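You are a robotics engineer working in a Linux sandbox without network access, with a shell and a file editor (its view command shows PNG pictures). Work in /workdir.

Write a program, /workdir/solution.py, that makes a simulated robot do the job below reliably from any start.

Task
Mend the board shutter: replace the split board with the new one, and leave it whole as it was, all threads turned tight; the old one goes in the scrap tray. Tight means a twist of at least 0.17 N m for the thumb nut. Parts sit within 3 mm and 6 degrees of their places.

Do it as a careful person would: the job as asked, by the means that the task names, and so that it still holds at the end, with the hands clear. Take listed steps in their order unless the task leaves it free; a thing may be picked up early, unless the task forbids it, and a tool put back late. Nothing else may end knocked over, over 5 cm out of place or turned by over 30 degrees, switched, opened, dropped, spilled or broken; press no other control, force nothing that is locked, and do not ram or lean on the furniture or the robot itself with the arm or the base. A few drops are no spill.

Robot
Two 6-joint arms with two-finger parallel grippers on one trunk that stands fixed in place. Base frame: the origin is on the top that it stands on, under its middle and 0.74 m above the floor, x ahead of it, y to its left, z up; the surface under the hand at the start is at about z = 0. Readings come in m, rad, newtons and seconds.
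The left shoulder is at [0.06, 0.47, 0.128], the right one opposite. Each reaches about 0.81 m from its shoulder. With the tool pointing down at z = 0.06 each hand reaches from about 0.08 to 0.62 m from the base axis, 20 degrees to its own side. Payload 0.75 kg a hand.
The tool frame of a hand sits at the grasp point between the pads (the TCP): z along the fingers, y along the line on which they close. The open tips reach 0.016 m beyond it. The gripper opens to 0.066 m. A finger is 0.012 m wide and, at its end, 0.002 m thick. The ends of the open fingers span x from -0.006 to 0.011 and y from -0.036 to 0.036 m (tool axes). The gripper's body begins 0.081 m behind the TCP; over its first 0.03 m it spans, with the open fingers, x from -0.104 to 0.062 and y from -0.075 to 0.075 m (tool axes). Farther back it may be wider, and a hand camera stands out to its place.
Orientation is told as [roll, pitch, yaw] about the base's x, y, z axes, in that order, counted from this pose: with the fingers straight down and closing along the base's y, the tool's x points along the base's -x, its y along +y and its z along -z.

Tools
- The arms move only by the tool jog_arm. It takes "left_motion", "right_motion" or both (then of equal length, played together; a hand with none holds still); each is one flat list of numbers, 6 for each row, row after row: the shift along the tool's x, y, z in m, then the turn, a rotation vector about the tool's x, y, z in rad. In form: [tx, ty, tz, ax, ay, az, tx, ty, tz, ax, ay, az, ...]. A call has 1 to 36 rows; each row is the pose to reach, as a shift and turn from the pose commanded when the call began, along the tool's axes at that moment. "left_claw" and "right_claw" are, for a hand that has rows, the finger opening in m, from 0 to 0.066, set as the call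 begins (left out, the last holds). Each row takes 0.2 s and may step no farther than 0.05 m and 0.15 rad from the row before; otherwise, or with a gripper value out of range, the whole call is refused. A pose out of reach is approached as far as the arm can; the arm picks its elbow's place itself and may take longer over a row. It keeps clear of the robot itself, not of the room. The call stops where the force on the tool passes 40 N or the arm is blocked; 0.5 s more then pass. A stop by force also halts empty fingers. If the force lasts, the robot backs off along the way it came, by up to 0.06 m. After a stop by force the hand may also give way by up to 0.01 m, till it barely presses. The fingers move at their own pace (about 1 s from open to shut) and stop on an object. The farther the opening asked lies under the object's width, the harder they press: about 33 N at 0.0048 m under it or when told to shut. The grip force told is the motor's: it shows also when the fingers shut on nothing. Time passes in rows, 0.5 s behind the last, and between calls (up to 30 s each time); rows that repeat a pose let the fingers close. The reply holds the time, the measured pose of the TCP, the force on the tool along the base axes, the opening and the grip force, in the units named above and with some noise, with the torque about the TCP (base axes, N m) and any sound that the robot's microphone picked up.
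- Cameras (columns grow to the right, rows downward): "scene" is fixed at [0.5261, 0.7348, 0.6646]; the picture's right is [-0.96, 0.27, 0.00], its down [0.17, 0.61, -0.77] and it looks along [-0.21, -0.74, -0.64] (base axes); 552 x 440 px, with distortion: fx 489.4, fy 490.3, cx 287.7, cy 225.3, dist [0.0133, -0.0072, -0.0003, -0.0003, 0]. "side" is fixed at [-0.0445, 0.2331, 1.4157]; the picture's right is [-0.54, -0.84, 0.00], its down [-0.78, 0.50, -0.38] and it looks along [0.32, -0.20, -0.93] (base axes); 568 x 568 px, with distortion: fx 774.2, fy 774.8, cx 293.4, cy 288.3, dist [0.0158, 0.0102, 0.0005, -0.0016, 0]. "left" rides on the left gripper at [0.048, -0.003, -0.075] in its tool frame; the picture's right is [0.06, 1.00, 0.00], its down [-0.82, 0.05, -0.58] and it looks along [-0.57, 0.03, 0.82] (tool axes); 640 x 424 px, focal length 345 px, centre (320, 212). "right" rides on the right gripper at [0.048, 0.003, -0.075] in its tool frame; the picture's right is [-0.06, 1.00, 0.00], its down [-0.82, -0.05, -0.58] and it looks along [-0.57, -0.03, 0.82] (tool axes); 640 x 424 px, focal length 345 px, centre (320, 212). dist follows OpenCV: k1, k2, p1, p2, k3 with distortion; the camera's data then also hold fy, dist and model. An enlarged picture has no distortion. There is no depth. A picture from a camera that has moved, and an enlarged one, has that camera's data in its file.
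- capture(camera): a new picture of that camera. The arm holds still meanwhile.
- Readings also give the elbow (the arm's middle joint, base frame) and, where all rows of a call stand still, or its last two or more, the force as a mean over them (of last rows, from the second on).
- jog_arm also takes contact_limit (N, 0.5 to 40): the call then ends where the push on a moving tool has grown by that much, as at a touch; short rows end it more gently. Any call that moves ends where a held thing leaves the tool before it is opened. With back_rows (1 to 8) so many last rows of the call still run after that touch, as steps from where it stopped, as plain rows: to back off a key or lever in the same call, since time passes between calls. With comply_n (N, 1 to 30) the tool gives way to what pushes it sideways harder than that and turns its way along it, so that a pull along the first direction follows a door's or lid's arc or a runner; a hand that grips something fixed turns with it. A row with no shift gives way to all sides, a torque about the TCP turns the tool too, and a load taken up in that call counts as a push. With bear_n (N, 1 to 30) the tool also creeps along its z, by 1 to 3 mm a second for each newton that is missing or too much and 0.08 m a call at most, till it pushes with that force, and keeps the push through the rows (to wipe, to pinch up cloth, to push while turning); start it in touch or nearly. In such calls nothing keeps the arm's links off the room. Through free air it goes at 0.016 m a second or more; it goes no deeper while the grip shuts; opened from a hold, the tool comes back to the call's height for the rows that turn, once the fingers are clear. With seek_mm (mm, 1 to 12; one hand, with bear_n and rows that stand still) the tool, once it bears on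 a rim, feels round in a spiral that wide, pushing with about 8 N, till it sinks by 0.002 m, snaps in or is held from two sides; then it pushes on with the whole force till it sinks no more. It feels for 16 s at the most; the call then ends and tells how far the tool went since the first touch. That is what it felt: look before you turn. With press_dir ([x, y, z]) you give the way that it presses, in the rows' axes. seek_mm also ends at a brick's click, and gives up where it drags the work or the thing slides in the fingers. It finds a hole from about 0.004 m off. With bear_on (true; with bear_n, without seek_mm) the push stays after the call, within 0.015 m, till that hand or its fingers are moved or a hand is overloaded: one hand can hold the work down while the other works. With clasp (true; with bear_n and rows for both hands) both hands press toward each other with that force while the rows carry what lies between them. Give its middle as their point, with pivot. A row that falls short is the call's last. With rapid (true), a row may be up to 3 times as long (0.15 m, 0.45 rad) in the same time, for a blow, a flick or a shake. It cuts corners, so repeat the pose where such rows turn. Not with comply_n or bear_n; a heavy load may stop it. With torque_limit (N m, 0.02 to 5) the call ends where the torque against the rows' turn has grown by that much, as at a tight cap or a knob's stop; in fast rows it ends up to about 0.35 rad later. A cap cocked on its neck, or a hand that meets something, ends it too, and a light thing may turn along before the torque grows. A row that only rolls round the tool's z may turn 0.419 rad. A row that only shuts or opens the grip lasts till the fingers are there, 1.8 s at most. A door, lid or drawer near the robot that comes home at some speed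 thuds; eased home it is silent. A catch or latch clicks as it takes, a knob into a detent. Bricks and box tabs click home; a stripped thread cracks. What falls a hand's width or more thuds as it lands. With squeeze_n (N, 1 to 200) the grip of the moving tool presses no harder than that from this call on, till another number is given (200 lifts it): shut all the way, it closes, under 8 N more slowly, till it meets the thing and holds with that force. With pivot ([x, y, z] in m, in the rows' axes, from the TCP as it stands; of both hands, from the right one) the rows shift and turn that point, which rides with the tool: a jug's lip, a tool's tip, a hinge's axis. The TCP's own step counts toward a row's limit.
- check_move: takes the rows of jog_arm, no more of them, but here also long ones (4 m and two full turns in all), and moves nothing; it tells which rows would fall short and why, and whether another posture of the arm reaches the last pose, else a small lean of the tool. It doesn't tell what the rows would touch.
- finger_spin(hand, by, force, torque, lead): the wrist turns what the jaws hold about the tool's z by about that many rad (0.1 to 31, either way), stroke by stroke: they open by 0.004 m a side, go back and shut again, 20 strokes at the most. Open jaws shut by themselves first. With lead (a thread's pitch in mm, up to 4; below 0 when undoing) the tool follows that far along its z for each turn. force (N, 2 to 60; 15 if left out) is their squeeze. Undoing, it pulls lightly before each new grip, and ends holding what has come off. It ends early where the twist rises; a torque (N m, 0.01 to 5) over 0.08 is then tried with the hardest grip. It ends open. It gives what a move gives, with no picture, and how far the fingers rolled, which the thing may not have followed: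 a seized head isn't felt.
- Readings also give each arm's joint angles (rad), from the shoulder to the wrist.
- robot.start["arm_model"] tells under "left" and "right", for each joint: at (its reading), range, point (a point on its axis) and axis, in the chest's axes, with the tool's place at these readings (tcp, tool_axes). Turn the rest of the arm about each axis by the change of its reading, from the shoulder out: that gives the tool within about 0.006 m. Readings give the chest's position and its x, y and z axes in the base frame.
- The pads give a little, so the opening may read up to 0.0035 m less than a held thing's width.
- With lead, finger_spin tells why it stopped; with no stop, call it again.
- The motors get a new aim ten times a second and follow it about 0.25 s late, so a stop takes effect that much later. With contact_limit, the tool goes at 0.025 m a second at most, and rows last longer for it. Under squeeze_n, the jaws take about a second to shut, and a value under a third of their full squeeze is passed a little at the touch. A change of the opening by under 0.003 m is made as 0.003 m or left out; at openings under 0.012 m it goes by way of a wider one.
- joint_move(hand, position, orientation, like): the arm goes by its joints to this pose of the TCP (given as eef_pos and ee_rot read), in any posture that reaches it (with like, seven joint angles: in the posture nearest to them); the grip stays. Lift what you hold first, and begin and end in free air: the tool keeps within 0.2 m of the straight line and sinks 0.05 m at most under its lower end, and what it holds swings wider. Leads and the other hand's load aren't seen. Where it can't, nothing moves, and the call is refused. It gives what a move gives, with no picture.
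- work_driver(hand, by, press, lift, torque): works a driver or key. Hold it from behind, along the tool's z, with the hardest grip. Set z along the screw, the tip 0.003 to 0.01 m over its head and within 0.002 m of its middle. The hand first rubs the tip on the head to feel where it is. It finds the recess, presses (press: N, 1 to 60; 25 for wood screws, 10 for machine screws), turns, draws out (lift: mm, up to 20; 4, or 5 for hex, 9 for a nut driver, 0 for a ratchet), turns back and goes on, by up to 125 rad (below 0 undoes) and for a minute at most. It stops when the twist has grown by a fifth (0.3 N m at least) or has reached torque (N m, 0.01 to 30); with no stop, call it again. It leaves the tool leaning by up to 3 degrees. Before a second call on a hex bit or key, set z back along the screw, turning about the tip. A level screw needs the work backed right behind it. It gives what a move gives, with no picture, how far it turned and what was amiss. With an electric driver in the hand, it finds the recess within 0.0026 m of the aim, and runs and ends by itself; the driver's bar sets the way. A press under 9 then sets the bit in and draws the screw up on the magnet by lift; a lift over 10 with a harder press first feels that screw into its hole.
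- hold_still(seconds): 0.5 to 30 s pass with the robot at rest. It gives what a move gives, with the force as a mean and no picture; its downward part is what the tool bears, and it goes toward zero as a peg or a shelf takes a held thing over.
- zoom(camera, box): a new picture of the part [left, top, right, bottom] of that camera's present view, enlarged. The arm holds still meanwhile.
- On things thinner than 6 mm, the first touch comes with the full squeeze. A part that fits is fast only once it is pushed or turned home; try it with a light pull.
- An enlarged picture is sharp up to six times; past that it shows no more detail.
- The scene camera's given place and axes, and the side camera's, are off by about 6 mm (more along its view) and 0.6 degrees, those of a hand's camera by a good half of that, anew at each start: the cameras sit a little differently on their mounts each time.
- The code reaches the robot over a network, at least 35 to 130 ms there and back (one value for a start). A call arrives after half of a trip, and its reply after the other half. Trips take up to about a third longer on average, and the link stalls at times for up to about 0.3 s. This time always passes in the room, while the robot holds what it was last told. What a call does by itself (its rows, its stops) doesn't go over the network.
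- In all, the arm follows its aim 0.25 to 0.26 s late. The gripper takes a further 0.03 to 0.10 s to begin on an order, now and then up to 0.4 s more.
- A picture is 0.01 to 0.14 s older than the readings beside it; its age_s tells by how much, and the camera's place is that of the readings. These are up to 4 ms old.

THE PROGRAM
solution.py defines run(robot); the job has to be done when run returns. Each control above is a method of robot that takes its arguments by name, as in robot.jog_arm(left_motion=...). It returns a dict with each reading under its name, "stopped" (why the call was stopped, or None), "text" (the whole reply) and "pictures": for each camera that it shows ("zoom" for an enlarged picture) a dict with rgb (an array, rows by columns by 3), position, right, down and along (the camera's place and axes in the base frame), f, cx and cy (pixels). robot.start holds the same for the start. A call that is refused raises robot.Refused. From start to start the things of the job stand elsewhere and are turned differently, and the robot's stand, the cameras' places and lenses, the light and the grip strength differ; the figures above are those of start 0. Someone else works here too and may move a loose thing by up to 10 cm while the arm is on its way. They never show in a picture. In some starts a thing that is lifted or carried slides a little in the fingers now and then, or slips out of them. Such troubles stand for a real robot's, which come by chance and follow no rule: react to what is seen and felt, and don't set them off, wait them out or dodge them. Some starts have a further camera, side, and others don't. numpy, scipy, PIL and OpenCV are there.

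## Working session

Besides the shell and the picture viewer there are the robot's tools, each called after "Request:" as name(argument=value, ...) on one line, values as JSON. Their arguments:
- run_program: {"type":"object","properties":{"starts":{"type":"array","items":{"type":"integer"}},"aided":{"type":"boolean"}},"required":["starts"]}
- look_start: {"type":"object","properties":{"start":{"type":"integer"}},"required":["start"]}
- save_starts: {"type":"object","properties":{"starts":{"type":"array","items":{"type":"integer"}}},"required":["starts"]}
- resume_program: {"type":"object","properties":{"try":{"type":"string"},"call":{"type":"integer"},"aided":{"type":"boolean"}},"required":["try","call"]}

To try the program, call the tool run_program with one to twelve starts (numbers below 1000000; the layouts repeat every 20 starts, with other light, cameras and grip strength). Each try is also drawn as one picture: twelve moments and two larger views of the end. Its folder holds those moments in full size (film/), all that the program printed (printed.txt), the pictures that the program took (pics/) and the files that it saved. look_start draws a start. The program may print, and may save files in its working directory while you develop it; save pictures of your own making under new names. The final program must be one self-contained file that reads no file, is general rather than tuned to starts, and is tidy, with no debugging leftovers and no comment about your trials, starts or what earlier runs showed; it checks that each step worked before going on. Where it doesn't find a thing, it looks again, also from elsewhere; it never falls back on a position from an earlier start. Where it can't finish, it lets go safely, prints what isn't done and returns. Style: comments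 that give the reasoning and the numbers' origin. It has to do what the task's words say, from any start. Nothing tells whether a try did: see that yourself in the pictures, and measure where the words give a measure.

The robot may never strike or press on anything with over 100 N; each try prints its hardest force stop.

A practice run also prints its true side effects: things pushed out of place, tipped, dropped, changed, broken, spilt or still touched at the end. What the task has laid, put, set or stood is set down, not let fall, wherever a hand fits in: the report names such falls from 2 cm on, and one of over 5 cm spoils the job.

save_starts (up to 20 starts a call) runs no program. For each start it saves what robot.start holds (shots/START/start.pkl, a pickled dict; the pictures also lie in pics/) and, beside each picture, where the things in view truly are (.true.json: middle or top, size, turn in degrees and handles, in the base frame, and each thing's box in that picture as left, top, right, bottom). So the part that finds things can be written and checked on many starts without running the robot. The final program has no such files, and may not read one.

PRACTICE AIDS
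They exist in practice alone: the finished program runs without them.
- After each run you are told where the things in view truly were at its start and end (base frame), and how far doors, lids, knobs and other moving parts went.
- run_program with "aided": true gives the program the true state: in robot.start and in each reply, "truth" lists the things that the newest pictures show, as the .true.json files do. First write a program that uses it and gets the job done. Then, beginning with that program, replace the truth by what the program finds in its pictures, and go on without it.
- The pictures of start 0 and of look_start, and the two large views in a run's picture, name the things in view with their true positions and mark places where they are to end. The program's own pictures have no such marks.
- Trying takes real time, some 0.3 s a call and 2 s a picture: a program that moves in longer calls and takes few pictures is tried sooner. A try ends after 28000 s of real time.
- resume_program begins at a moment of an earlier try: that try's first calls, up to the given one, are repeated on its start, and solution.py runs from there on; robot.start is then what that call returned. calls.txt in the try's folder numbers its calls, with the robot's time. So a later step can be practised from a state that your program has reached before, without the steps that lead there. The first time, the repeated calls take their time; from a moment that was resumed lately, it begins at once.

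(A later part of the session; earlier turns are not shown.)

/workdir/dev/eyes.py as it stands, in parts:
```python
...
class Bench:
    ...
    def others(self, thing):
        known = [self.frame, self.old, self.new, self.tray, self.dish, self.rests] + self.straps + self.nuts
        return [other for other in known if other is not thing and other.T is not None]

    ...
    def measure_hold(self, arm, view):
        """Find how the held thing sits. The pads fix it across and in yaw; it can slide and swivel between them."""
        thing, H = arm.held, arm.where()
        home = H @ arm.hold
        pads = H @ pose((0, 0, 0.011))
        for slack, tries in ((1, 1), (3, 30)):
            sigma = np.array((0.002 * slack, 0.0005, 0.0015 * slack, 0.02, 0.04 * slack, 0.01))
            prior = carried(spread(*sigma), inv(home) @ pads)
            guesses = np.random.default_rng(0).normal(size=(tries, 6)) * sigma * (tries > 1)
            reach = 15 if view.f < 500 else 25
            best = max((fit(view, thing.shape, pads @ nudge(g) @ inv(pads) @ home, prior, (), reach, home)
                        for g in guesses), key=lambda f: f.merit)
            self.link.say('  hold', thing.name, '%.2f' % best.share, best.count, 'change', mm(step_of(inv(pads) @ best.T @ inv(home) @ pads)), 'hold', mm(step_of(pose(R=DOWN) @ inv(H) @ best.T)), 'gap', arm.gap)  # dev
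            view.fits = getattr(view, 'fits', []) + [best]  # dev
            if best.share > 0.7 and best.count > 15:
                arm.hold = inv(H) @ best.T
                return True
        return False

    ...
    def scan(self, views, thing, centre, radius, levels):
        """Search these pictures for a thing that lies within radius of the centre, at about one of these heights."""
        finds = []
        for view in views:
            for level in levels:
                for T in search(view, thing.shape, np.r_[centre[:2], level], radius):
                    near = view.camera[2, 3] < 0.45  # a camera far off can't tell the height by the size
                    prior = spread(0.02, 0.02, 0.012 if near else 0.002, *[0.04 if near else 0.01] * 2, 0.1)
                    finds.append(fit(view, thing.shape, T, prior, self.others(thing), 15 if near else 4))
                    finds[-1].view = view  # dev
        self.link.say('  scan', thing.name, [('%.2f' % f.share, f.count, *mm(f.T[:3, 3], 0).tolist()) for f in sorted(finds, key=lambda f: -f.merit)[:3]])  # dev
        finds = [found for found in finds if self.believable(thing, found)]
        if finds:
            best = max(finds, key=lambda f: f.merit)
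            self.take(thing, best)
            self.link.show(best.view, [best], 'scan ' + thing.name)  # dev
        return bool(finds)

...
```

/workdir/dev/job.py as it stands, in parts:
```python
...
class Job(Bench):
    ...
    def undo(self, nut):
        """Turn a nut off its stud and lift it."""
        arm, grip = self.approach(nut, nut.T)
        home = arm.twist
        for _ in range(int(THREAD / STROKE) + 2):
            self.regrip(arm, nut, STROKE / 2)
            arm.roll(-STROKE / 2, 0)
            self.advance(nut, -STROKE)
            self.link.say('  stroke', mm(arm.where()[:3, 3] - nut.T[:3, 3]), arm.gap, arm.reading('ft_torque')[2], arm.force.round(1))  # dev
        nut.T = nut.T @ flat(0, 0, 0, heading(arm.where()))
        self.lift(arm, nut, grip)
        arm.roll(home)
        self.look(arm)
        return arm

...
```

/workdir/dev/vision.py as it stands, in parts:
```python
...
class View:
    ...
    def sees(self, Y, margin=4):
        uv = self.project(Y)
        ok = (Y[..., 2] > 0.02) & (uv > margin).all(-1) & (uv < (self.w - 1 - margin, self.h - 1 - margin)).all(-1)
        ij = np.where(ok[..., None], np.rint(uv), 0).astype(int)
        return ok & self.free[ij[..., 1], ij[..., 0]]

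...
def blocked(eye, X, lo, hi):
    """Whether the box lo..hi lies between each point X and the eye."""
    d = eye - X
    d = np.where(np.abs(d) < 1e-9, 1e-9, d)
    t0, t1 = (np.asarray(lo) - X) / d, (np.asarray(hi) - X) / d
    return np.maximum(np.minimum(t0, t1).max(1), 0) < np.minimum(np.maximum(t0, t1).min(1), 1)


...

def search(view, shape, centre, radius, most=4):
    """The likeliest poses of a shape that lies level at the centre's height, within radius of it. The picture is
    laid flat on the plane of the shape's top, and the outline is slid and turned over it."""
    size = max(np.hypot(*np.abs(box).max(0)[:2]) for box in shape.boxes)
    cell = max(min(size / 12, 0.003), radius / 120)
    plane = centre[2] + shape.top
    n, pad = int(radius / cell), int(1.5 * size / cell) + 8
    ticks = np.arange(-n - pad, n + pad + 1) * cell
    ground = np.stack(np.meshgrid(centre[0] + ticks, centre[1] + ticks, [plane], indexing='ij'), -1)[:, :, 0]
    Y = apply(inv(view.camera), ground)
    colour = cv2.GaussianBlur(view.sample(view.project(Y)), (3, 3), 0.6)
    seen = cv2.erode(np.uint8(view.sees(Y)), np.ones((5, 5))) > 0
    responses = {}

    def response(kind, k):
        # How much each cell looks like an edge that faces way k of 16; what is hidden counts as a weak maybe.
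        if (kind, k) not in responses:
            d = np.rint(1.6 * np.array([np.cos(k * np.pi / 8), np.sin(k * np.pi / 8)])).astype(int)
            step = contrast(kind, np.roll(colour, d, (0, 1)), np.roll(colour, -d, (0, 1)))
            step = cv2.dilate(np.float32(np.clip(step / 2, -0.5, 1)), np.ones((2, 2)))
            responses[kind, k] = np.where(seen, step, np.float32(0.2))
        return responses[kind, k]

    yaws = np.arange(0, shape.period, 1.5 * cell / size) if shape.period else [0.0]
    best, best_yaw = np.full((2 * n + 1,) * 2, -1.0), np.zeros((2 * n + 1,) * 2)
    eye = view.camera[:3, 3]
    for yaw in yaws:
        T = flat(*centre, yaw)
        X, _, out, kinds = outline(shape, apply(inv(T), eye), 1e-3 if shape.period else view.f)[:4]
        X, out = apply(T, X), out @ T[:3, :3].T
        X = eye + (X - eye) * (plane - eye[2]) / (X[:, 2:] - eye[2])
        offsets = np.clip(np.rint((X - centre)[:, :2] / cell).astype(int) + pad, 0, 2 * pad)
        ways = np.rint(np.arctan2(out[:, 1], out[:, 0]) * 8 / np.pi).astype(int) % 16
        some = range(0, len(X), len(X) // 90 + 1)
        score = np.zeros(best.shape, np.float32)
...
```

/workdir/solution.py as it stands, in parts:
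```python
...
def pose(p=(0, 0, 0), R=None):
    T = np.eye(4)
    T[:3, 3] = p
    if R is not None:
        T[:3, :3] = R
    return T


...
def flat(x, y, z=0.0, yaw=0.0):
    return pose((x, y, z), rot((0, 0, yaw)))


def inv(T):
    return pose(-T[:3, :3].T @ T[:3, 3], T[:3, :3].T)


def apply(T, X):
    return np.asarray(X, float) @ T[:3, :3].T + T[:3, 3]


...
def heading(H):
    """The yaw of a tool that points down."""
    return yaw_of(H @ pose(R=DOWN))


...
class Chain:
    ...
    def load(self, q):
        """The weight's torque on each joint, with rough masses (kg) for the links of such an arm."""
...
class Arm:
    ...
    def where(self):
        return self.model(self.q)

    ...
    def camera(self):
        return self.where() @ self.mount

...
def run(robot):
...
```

```bash
cd /workdir; python3 - <<'E'
t=open('dev/vision.py').read()
t=t.replace("def search(view, shape, centre, radius, most=4):","def search(view, shape, centre, radius, screens=(), most=4):")
t=t.replace("""    seen = cv2.erode(np.uint8(view.sees(Y)), np.ones((5, 5))) > 0
""","""    eye, seen = view.camera[:3, 3], view.sees(Y)
    for screen in screens:
        for lo, hi in screen.shape.boxes:
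            seen[seen] = ~blocked(apply(inv(screen.T), eye), apply(inv(screen.T), ground[seen]), lo, hi)
    seen = cv2.erode(np.uint8(seen), np.ones((5, 5))) > 0
""")
t=t.replace("""    eye = view.camera[:3, 3]
    for yaw in yaws:""","""    for yaw in yaws:""")
open('dev/vision.py','w').write(t)
t=open('dev/eyes.py').read()
t=t.replace("np.r_[centre[:2], level], radius):","np.r_[centre[:2], level], radius, self.others(thing)):")
t=t.replace("pads = H @ pose((0, 0, 0.011))","pads = H @ pose((0, 0, 0.011))").replace("0.0015 * slack, 0.02, 0.04 * slack","0.0015 * slack, 0.01, 0.04 * slack")
open('dev/eyes.py','w').write(t)
t=open('dev/job.py').read()
t=t.replace("        nut.T = nut.T @ flat(0, 0, 0, heading(arm.where()))\n","")
open('dev/job.py','w').write(t)
E
./mk; rm -f ck/*; cat > /tmp/fake.py <<'E'
# crude dry run: kinematics only, stale pictures -> catches typos in the first steps
import pickle,numpy as np,sys,os
os.makedirs('/tmp/dry',exist_ok=True); os.chdir('/tmp/dry')
exec(open('/workdir/solution.py').read())
st=pickle.load(open('/workdir/shots/0/start.pkl','rb'))
class R:
    start=st
    def jog_arm(s,**k): return dict(stopped=None,text='',time=0.)
    def capture(s,camera): return dict(stopped=None,text='',pictures={camera:st['pictures'][camera]})
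run(R()); print(open('out.txt').read())
E
python3 - < /tmp/fake.py
```

```text
FAILED take off the near right nut Trouble('the near right nut is nowhere to be seen')
0 t0 ===== 0 find the shutter and its parts cpu 1
0 t0 mount left 0.99 89 [ 0.2  0.4 -1.8  0.5  4.   0.5]
1 t0 mount right 0.92 83 [ 1.2 -0.9 -2.6  1.2 -0.7 -3.8]
4 t0 shutter 0.81 285 [ 298.8  -57.9    1.    -2.4    8.2 3141.2]
7 t0   fix left 0.94 112 px 78.0 surprise [ 2.5 -3.3  2.1] [ 8.6 -8.4 14.5] at [ 44.1 143.3 233.8]
10 t0   fix left 0.99 112 px 25.0 surprise [-0.5 -1.5  0.8] [ 7.2 -1.3  2.1] at [ 47.1 141.6 235.1]
13 t0   fix right 0.86 95 px 71.1 surprise [-5.5 -2.1  0.9] [7.4 6.7 4.5] at [  -8.3 -144.1  314.3]
16 t0   fix right 0.85 94 px 25.3 surprise [ 0.5 -0.7 -0.5] [2.1 0.8 0.8] at [ -14.2 -145.6  315.7]
16 t0   scan scrap tray [('0.81', 121, 171.0, 235.0, 11.0), ('0.46', 94, 171.0, 154.0, 11.0), ('0.33', 100, 171.0, 170.0, 10.0)]
16 t0 found scrap tray [170.8 234.7  11.4   0.3   5.9  -0.5]
16 t0   scan new board [('0.97', 145, 168.0, -222.0, 29.0), ('0.97', 144, 168.0, -222.0, 29.0), ('0.24', 112, 176.0, -162.0, 29.0)]
16 t0 found new board [ 168.  -221.8   29.2    0.7   -6.4   -2. ]
16 t0   scan nut dish [('0.93', 66, -1.0, -312.0, 12.0), ('0.78', 31, 56.0, 114.0, 12.0), ('0.51', 49, 437.0, -165.0, 12.0)]
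16 t0 found nut dish [  -1.3 -312.4   11.7   -1.1   -1.1  -10.2]
16 t0   scan strap rests [('0.99', 85, 2.0, 329.0, 6.0), ('0.99', 85, 122.0, 329.0, 6.0), ('0.59', 103, 399.0, -129.0, 9.0)]
16 t0 found strap rests [  2.  329.5   6.4  -1.    8.2  -2.5]
16 t0 ===== 1 take off the near right nut cpu 5
19 t0   fix right 0.86 95 px 23.2 surprise [ 0.4 -0.6 -0.5] [1.8 0.5 0.6] at [ -14.  -145.8  315.6]
19 t0   confirm near right nut 0.00 0 change [0. 0. 0. 0. 0. 0.] at [ -71. -105.   48.    0.    0.    0.]
19 t0   scan near right nut [('0.23', 9, -34.0, -124.0, 49.0), ('0.29', 5, -42.0, -76.0, 48.0), ('0.18', 7, -34.0, -137.0, 48.0)]
22 t0   fix right 0.85 94 px 21.8 surprise [ 0.2 -0.4 -0.4] [1.3 0.2 0.5] at [ -13.9 -145.9  315.5]
22 t0   scan near right nut [('0.33', 17, 121.0, -121.0, 42.0), ('0.33', 8, 39.0, 74.0, 13.0), ('0.26', 12, 36.0, -75.0, 42.0)]
25 t0   fix right 0.85 93 px 20.6 surprise [ 0.2 -0.4 -0.3] [1.1 0.1 0.4] at [ -13.9 -145.9  315.4]
25 t0   scan near right nut [('0.34', 8, 39.0, 74.0, 14.0), ('0.27', 12, 36.0, -75.0, 42.0), ('0.25', 12, 26.0, 55.0, 44.0)]
28 t0   fix right 0.86 95 px 19.7 surprise [ 0.2 -0.3 -0.3] [1.  0.1 0.4] at [ -13.8 -146.   315.4]
28 t0   scan near right nut [('0.51', 11, 201.0, -301.0, 15.0), ('0.49', 10, 200.0, -227.0, 14.0), ('0.43', 10, 200.0, -249.0, 15.0)]
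31 t0   fix left 0.85 110 px 24.3 surprise [-0.3 -1.1  0.6] [ 4.9 -0.5  1.4] at [ 46.8 141.1 235.3]
31 t0   scan near right nut [('0.27', 12, 28.0, 138.0, 50.0), ('0.25', 12, 39.0, 138.0, 42.0), ('0.24', 11, 29.0, 79.0, 49.0)]
34 t0   fix left 0.94 111 px 23.8 surprise [-0.1 -0.8  0.5] [ 3.8 -0.1  1.1] at [ 46.7 140.8 235.5]
34 t0   scan near right nut [('0.42', 20, 192.0, 62.0, 45.0), ('0.27', 11, 106.0, 119.0, 41.0), ('0.25', 12, 202.0, 178.0, 43.0)]
37 t0   fix right 0.86 95 px 18.9 surprise [ 0.1 -0.3 -0.3] [0.9 0.1 0.3] at [ -13.8 -146.   315.4]
37 t0   scan near right nut [('0.35', 17, 259.0, -161.0, 15.0), ('0.33', 16, 234.0, -86.0, 44.0), ('0.30', 15, 261.0, -82.0, 14.0)]
40 t0   fix right 0.86 95 px 18.2 surprise [ 0.1 -0.2 -0.2] [ 0.7 -0.1  0.3] at [ -13.8 -146.1  315.3]
40 t0   scan near right nut [('0.15', 8, 192.0, -179.0, 43.0), ('0.09', 9, 15.0, -425.0, 15.0), ('0.09', 9, 32.0, -426.0, 15.0)]
43 t0   fix left 0.94 111 px 23.4 surprise [-0.1 -0.7  0.4] [3.  0.2 0.9] at [ 46.6 140.7 235.6]
43 t0   scan near right nut [('0.31', 15, 122.0, 394.0, 46.0), ('0.26', 12, 130.0, 399.0, 48.0), ('0.20', 14, 307.0, 101.0, 15.0)]
46 t0   fix left 0.94 111 px 23.0 surprise [-0.  -0.6  0.3] [2.6 0.3 0.7] at [ 46.6 140.6 235.6]
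46 t0   scan near right nut [('0.61', 4, 130.0, 324.0, 16.0), ('0.61', 4, 130.0, 340.0, 16.0), ('0.31', 15, 122.0, 393.0, 46.0)]
46 t0 Traceback (most recent call last):
  File "<string>", line 1373, in run
  File "<string>", line 1339, in take_off_nut
  File "<string>", line 1219, in undo
  File "<string>", line 1067, in approach
  File "<string>", line 1056, in find
Trouble: the near right nut is nowhere to be seen
```

Request:
run_program(starts=[0,1,2,3])

```text
start 0: the program ran to its end; ended at 648 s after 319 calls; force stops 3, the hardest at 47 N; side effects: none; picture: runs/012_start0/film.png
truly, at the start (base frame, m): new board middle [0.471, -0.275, 0.031], turned -90.0 degrees; strap hinge middle [0.289, 0.05, 0.053], turned -90.0 degrees; strap hinge middle [0.289, -0.16, 0.053], turned -90.0 degrees; thumb nut middle [0.229, 0.05, 0.056], turned -90.0 degrees; thumb nut middle [0.371, 0.05, 0.056], turned -90.0 degrees; thumb nut middle [0.229, -0.16, 0.056], turned -90.0 degrees; thumb nut middle [0.371, -0.16, 0.056], turned -90.0 degrees; split board middle [0.3, -0.055, 0.037], turned -90.0 degrees; scrap top [0.47, 0.18, 0.016], turned -90.0 degrees; board shutter middle [0.3, -0.055, 0.036], turned -90.0 degrees; repair jig board middle [0.346, -0.055, 0.012], turned -90.0 degrees; scrap tray middle [0.47, 0.18, 0.027], turned -90.0 degrees; nut dish middle [0.3, -0.365, 0.019], turned -90.0 degrees; leaflet middle [0.631, -0.045, 0.133], turned -90.0 degrees
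truly, at the end (base frame, m): new board middle [0.3, -0.054, 0.037], turned -90.0 degrees; strap hinge middle [0.401, 0.27, 0.046], turned -72.0 degrees; strap hinge middle [0.289, -0.158, 0.053], turned -90.0 degrees; thumb nut middle [0.227, 0.094, 0.052], turned 158.0 degrees; thumb nut middle [0.369, 0.095, 0.052], turned 155.0 degrees; thumb nut middle [0.228, -0.201, 0.052], turned 34.0 degrees; thumb nut middle [0.369, -0.201, 0.052], turned 69.0 degrees; split board middle [0.451, 0.202, 0.051], turned -89.0 degrees; scrap top [0.471, 0.18, 0.016], turned -90.0 degrees; nut dish middle [0.3, -0.365, 0.019], turned -90.0 degrees; scrap tray middle [0.471, 0.18, 0.027], turned -90.0 degrees; board shutter middle [0.299, -0.054, 0.036], turned -90.0 degrees; repair jig board middle [0.346, -0.055, 0.012], turned -90.0 degrees
FAILED fit the left strap Trouble('the left strap could not be seen well enough to take it')

start 1: the program ran to its end; ended at 1094 s after 542 calls; force stops 0; side effects: none; picture: runs/012_start1/film.png
truly, at the start (base frame, m): new board middle [0.471, -0.275, 0.031], turned -90.0 degrees; strap hinge middle [0.289, 0.05, 0.053], turned -90.0 degrees; strap hinge middle [0.289, -0.16, 0.053], turned -90.0 degrees; thumb nut middle [0.229, 0.05, 0.056], turned -90.0 degrees; thumb nut middle [0.371, 0.05, 0.056], turned -90.0 degrees; thumb nut middle [0.229, -0.16, 0.056], turned -90.0 degrees; thumb nut middle [0.371, -0.16, 0.056], turned -90.0 degrees; split board middle [0.3, -0.055, 0.037], turned -90.0 degrees; scrap top [0.47, 0.18, 0.016], turned -90.0 degrees; board shutter middle [0.3, -0.055, 0.036], turned -90.0 degrees; repair jig board middle [0.346, -0.055, 0.012], turned -90.0 degrees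; nut dish middle [0.3, -0.365, 0.019], turned -90.0 degrees; scrap tray middle [0.47, 0.18, 0.027], turned -90.0 degrees; leaflet middle [0.629, -0.092, 0.133], turned -91.0 degrees
truly, at the end (base frame, m): new board middle [0.299, -0.056, 0.037], turned -90.0 degrees; strap hinge middle [0.288, 0.051, 0.053], turned -90.0 degrees; strap hinge middle [0.288, -0.159, 0.053], turned -90.0 degrees; thumb nut middle [0.229, 0.05, 0.056], turned 145.0 degrees; thumb nut middle [0.371, 0.05, 0.056], turned 143.0 degrees; thumb nut middle [0.228, -0.16, 0.056], turned 56.0 degrees; thumb nut middle [0.37, -0.16, 0.056], turned 55.0 degrees; split board middle [0.454, 0.244, 0.038], turned -87.0 degrees; scrap top [0.461, 0.185, 0.016], turned -89.0 degrees; nut dish middle [0.3, -0.365, 0.019], turned -90.0 degrees; scrap tray middle [0.461, 0.185, 0.027], turned -89.0 degrees; board shutter middle [0.299, -0.055, 0.036], turned -90.0 degrees
done at 1093.8

start 2: the program ran to its end; ended at 653 s after 305 calls; force stops 0; side effects: none; picture: runs/012_start2/film.png
truly, at the start (base frame, m): new board middle [0.471, -0.225, 0.031], turned -90.0 degrees; strap hinge middle [0.289, 0.1, 0.053], turned -90.0 degrees; strap hinge middle [0.289, -0.11, 0.053], turned -90.0 degrees; thumb nut middle [0.229, 0.1, 0.056], turned -90.0 degrees; thumb nut middle [0.371, 0.1, 0.056], turned -90.0 degrees; thumb nut middle [0.229, -0.11, 0.056], turned -90.0 degrees; thumb nut middle [0.371, -0.11, 0.056], turned -90.0 degrees; split board middle [0.3, -0.005, 0.037], turned -90.0 degrees; scrap top [0.47, 0.23, 0.016], turned -90.0 degrees; board shutter middle [0.3, -0.005, 0.036], turned -90.0 degrees; repair jig board middle [0.346, -0.005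, 0.012], turned -90.0 degrees; scrap tray middle [0.47, 0.23, 0.027], turned -90.0 degrees; nut dish middle [0.3, -0.315, 0.019], turned -90.0 degrees; leaflet middle [0.626, -0.005, 0.133], turned -90.0 degrees
truly, at the end (base frame, m): new board middle [0.3, -0.003, 0.037], turned -90.0 degrees; strap hinge middle [0.396, 0.314, 0.046], turned -71.0 degrees; strap hinge middle [0.289, -0.108, 0.053], turned -90.0 degrees; thumb nut middle [0.228, 0.144, 0.052], turned 170.0 degrees; thumb nut middle [0.368, 0.145, 0.052], turned 157.0 degrees; thumb nut middle [0.228, -0.151, 0.052], turned 20.0 degrees; thumb nut middle [0.37, -0.152, 0.052], turned 65.0 degrees; split board middle [0.454, 0.224, 0.048], turned -83.0 degrees; scrap top [0.469, 0.231, 0.016], turned -90.0 degrees; nut dish middle [0.3, -0.315, 0.019], turned -90.0 degrees; scrap tray middle [0.469, 0.231, 0.027], turned -90.0 degrees; board shutter middle [0.299, -0.004, 0.036], turned -90.0 degrees; repair jig board middle [0.346, -0.005, 0.012], turned -90.0 degrees; roller sleeve middle [0.327, 0.732, 0.056], turned -90.0 degrees; leaflet middle [0.626, -0.005, 0.133], turned -90.0 degrees
FAILED fit the left strap Trouble('the left strap could not be seen well enough to take it')

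start 3: the program ran to its end; ended at 617 s after 307 calls; force stops 0; side effects: none; picture: runs/012_start3/film.png
truly, at the start (base frame, m): new board middle [0.471, -0.275, 0.031], turned -90.0 degrees; strap hinge middle [0.289, 0.05, 0.053], turned -90.0 degrees; strap hinge middle [0.289, -0.16, 0.053], turned -90.0 degrees; thumb nut middle [0.229, 0.05, 0.056], turned -90.0 degrees; thumb nut middle [0.371, 0.05, 0.056], turned -90.0 degrees; thumb nut middle [0.229, -0.16, 0.056], turned -90.0 degrees; thumb nut middle [0.371, -0.16, 0.056], turned -90.0 degrees; split board middle [0.3, -0.055, 0.037], turned -90.0 degrees; scrap top [0.47, 0.18, 0.016], turned -90.0 degrees; board shutter middle [0.3, -0.055, 0.036], turned -90.0 degrees; scrap tray middle [0.47, 0.18, 0.027], turned -90.0 degrees; repair jig board middle [0.346, -0.055, 0.012], turned -90.0 degrees; nut dish middle [0.3, -0.365, 0.019], turned -90.0 degrees; leaflet middle [0.626, -0.055, 0.133], turned -90.0 degrees
truly, at the end (base frame, m): new board middle [0.299, -0.054, 0.037], turned -90.0 degrees; strap hinge middle [0.394, 0.275, 0.046], turned -74.0 degrees; strap hinge middle [0.288, -0.159, 0.053], turned -90.0 degrees; thumb nut middle [0.228, 0.092, 0.052], turned 157.0 degrees; thumb nut middle [0.368, 0.094, 0.052], turned 155.0 degrees; thumb nut middle [0.227, -0.203, 0.052], turned 19.0 degrees; thumb nut middle [0.37, -0.203, 0.052], turned 69.0 degrees; split board middle [0.444, 0.185, 0.049], turned -88.0 degrees; scrap top [0.464, 0.184, 0.016], turned -89.0 degrees; nut dish middle [0.3, -0.365, 0.019], turned -90.0 degrees; scrap tray middle [0.464, 0.184, 0.027], turned -89.0 degrees; board shutter middle [0.299, -0.055, 0.036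], turned -90.0 degrees; repair jig board middle [0.346, -0.055, 0.012], turned -90.0 degrees; leaflet middle [0.626, -0.055, 0.133], turned -90.0 degrees
FAILED fit the left strap Trouble('the left strap could not be seen well enough to take it')
```

```bash
cd /workdir; sed -n 1,75p runs/012_start1/out.txt | cut -c1-230; grep -h "scan strap rests" runs/012*/out.txt
```

```text
0 t0 ===== 0 find the shutter and its parts cpu 0
0 t0 mount left 0.98 88 [ 3.6  1.5 -0.4 -0.1  2.7  4.5]
1 t4 mount right 0.93 83 [ 5.4  0.8 -3.7 -2.4 -1.9  3.2]
4 t6 shutter 0.65 230 [  291.5   -43.5    -1.1    -6.4    19.7 -3137.9]
7 t13   fix left 0.82 222 px 82.4 surprise [-3.9 13.8 -0.1] [ 35.4 -12.7 -12.2] at [-99.2  70.5 193.2]
9 t18   fix left 0.95 38 px 17.6 surprise [0.9 0.7 0.4] [ 2.2 -0.8 -0.6] at [ -1.4 279.2 219. ]
12 t24   fix right 0.92 234 px 76.5 surprise [-3.1 14.8  0.8] [-29.5 -55.7  13.7] at [-100.3  -74.7  194.7]
14 t28   fix right 0.97 35 px 20.3 surprise [-0.2 -2.8 -0.5] [-2.8 -0.9  1.2] at [   1.2 -277.5  219.3]
14 t28   scan scrap tray [('0.75', 101, 172.0, 293.0, 9.0), ('0.75', 101, 172.0, 280.0, 9.0), ('0.75', 101, 172.0, 304.0, 9.0)]
14 t28 found scrap tray [171.7 293.3   9.2  -2.4   7.   -2. ]
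14 t28   scan new board [('0.93', 133, 170.0, -222.0, 26.0), ('0.33', 71, 83.0, 290.0, 18.0), ('0.30', 64, 362.0, 119.0, 22.0)]
14 t28 found new board [ 169.9 -221.6   26.1   -0.3   -5.7   -4.3]
14 t28   scan nut dish [('0.98', 60, -1.0, -311.0, 14.0), ('0.44', 55, 281.0, -188.0, 16.0), ('0.46', 44, 403.0, -177.0, 18.0)]
14 t28 found nut dish [  -1.2 -311.2   14.2   -0.6   -1.7   -2.4]
14 t28   scan strap rests [('0.51', 89, 408.0, -157.0, 17.0), ('0.36', 63, 433.0, -166.0, 10.0), ('0.31', 55, 316.0, -176.0, 15.0)]
17 t36   fix left 0.98 41 px 9.4 surprise [-0.3  1.2  1. ] [ 1.   0.1 -0.2] at [ 29.5 282.4 199.4]
17 t36   scan strap rests [('1.00', 88, 0.0, 325.0, 13.0), ('1.00', 88, 0.0, 325.0, 13.0), ('1.00', 88, 120.0, 325.0, 12.0)]
17 t36 found strap rests [  0.  324.9  13.2   3.5   5.3   1.2]
17 t36 ===== 1 take off the near right nut cpu 7
20 t44   fix right 0.97 103 px 7.9 surprise [-0.2  0.   0. ] [-2.5  3.  -1.9] at [ -69.5 -108.1  103.3]
20 t44   confirm near right nut 0.81 39 change [-0.1  1.  -0.6 -2.1  3.8  0. ] at [ -71.1 -104.    47.4   -2.1    3.8    0. ]
23 t49 at near right nut [-0.   1.  -0.2  0.5 -0.5 -1.7] [0.6 1.7 0.7]
25 t54   stroke [ 1.2  1.2 19. ] 0.0231 -0.05 [1.7 1.8 0.2]
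27 t62   stroke [ 0.8  1.2 18.4] 0.0229 -0.06 [0.  0.2 3.2]
29 t70   stroke [-0.4  0.6 17.6] 0.0231 -0.04 [-0.3 -0.6  1. ]
33 t80   stroke [-0.6  0.2 17.7] 0.0231 -0.1 [-1.8  0.7  2.2]
36 t89   stroke [-0.6  0.5 18.6] 0.0231 -0.05 [ 0.   1.3 -0.3]
38 t97   stroke [-1.3 -0.3 17.7] 0.0231 -0.06 [-0.8 -0.3  2.3]
41 t106   stroke [ 0.6  0.1 18.2] 0.0225 -0.05 [-0.3  1.8 -0.4]
43 t114   stroke [ 0.3  0.4 18.3] 0.0223 -0.03 [-0.7  0.5  0.9]
44 t116 lifted near right nut by 18.0 [ -70.7 -106.7   88.3] 0.0223 33.0 [ 0.1  0.3 -1.3]
46 t119   hold near right nut 0.85 29 change [ 0.1  0.  -0.7 -0.  -3.8 -0. ] hold [  0.5   0.  -17.6   0.   -3.8   0. ] gap 0.0223
46 t119   fix right 0.99 95 px 3.9 surprise [ 0.1  0.4 -0.6] [-0.9 -0.6  0.1] at [ -71.7 -107.    88.3]
47 t121 carried near right nut [ -70.9 -146.    72.9] 0.0223 [72. 72. 72. 72.]
48 t121   hold near right nut 0.85 29 change [ 0.1  0.2 -0.8  0.2  0.5 -0. ] hold [  0.3   0.2 -16.8  -0.1  -3.3   0. ] gap 0.0223
48 t121   fix right 0.98 80 px 3.0 surprise [ 0.2 -0.5 -1. ] [-1.4 -0.2  2. ] at [ -71.3 -146.1   90.5]
53 t128 hover [ 0.5 -0.1 -0.5] [ 4.5 -1.7 -1.7]
54 t130 down [ 0.3 -1.4  0.1  3.3  3.5  1.7] short 7.6 [-1.6 -3.1  9.4]
57 t133   fix right 0.91 91 px 3.8 surprise [ 0.  -0.5 -0.4] [ 0.  -0.4  1.6] at [ -72.8 -151.   100.7]
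57 t133   confirm near right nut 0.94 45 change [ 0.1  0.1 -0.1  1.4  1.4  0. ] at [ -71.3 -149.3   43.8   -2.     4.9   -1.7]
57 t133 ===== 2 take off the far right nut cpu 8
59 t136   fix right 1.00 84 px 4.9 surprise [-0.4  0.1  0. ] [-0.2  1.   0.6] at [  68.4 -102.1  106.2]
59 t136   confirm far right nut 1.00 48 change [-0.1  0.2  2.   0.2 -4.1  0. ] at [  70.9 -104.8   50.     0.2   -4.1    0. ]
64 t144 at far right nut [-0.7  0.5 -0.9 -3.   0.2  0.2] [-1.9 -1.6 -0.5]
66 t149   stroke [ 1.1  0.5 19.5] 0.0223 -0.07 [ 0.3 -0.3  1.9]
68 t157   stroke [ 1.4 -0.2 19. ] 0.0223 -0.06 [0.3 1.  0.2]
70 t164   stroke [ 2.   0.2 19.6] 0.0223 -0.02 [-0.5 -1.1  2.6]
72 t172   stroke [ 1.5 -0.1 18.7] 0.0223 -0.03 [-0.7 -0.3  2. ]
76 t182   stroke [ 1.2 -0.4 18.2] 0.0223 -0.06 [1.6 1.3 2. ]
80 t193   stroke [ 0.1 -0.3 20.4] 0.0223 -0.06 [-0.3 -1.8  1.4]
82 t201   stroke [-1.3  0.1 20.7] 0.0223 -0.05 [-0.1 -1.3  0.8]
85 t210   stroke [ 1.2 -0.6 20.4] 0.0223 0.02 [ 0.9  0.8 -0.3]
86 t212 lifted far right nut by 18.0 [  70.1 -106.5   86.9] 0.0223 33.1 [ 0.1  0.2 -2.6]
88 t214   hold far right nut 0.88 30 change [-0.6 -0.   0.2  0.1 -8.3  0. ] hold [  1.6  -0.  -20.6  -0.1  -8.3  -0. ] gap 0.0223
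88 t214   fix right 0.93 64 px 3.7 surprise [0.2 0.  0.2] [ 0.3  0.4 -0. ] at [  69.8 -106.4   88.1]
89 t217 carried far right nut [  71.5 -145.1   72.8] 0.0223 [72. 72. 72. 72.]
90 t217   hold far right nut 0.79 27 change [-0.  -0.  -0.  -0.4 -3.9  0. ] hold [  1.7  -0.  -20.6   0.2 -12.2  -0. ] gap 0.0223
90 t217   fix right 0.95 51 px 2.8 surprise [ 0.1 -0.   0.3] [0.9 0.  0.5] at [  70.  -145.1   93.4]
97 t226 hover [-0.4 -0.7 -0.9] [ 1.8  1.9 -0.4]
98 t228 down [ 0.3 -0.6  0.2 -1.5  2.3  0.4] short 8.5 [-2.6 -3.5  6.5]
101 t231   fix right 0.94 69 px 3.8 surprise [-0.3 -0.  -0.1] [0.7 0.6 2.2] at [  69.5 -147.9  103.8]
101 t231   confirm far right nut 0.98 47 change [-0.4  0.1  2.   1.  -3.4 -0. ] at [  70.2 -148.5   45.8    2.5   -1.1   -0.4]
101 t231 ===== 3 take off the near left nut cpu 8
104 t239   fix left 0.98 136 px 8.9 surprise [-0.5 -0.2  0.1] [-0.1  1.7  2.7] at [-69.2 107.9 106.4]
104 t239   confirm near left nut 1.00 48 change [-0.3 -0.2  1.7 -0.2 -4.2 -0. ] at [-71.3 104.8  49.7  -0.2  -4.2  -0. ]
107 t244 at near left nut [ 0.1 -0.4 -1.   0.1  0.9 -2.1] [ 1.5 -0.3 -0.2]
109 t251   stroke [-0.4  1.1 19.1] 0.0239 -0.1 [0.5 2.9 3.9]
111 t259   stroke [-0.4  1.1 18.2] 0.0239 -0.06 [1.5 0.4 4.6]
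114 t267   stroke [-0.6 -0.  18.2] 0.0237 -0.09 [0.1 1.  1.6]
116 t275   stroke [-0.5 -0.3 18.3] 0.0237 -0.07 [-0.8  2.3  3.1]
120 t285   stroke [-0.3  0.8 17.9] 0.0237 -0.05 [-1.   1.2  2.2]
122 t293   stroke [-1.1 -2.2 18.8] 0.0223 -0.05 [ 1.1 -3.4  0.2]
124 t301   stroke [-1.  -1.  19.9] 0.0223 -0.04 [-0.2 -0.3 -0.4]
126 t308   stroke [ 0.2 -0.6 20.8] 0.0223 -0.01 [ 0.   0.6 -0.5]
127 t311 lifted near left nut by 18.0 [-71.9 106.2  86.9] 0.0223 33.0 [ 0.1 -0.3 -1. ]
14 t26   scan strap rests [('1.00', 88, 120.0, 326.0, 12.0), ('1.00', 88, 120.0, 325.0, 12.0), ('1.00', 88, -0.0, 325.0, 13.0)]
14 t28   scan strap rests [('0.51', 89, 408.0, -157.0, 17.0), ('0.36', 63, 433.0, -166.0, 10.0), ('0.31', 55, 316.0, -176.0, 15.0)]
17 t36   scan strap rests [('1.00', 88, 0.0, 325.0, 13.0), ('1.00', 88, 0.0, 325.0, 13.0), ('1.00', 88, 120.0, 325.0, 12.0)]
13 t24   scan strap rests [('0.99', 74, 122.0, 323.0, 7.0), ('0.59', 60, 437.0, -114.0, 9.0), ('0.42', 37, 320.0, -131.0, 11.0)]
14 t25   scan strap rests [('1.00', 79, 121.0, 325.0, 12.0), ('1.00', 79, 1.0, 325.0, 13.0), ('0.52', 85, 412.0, -114.0, 8.0)]
```

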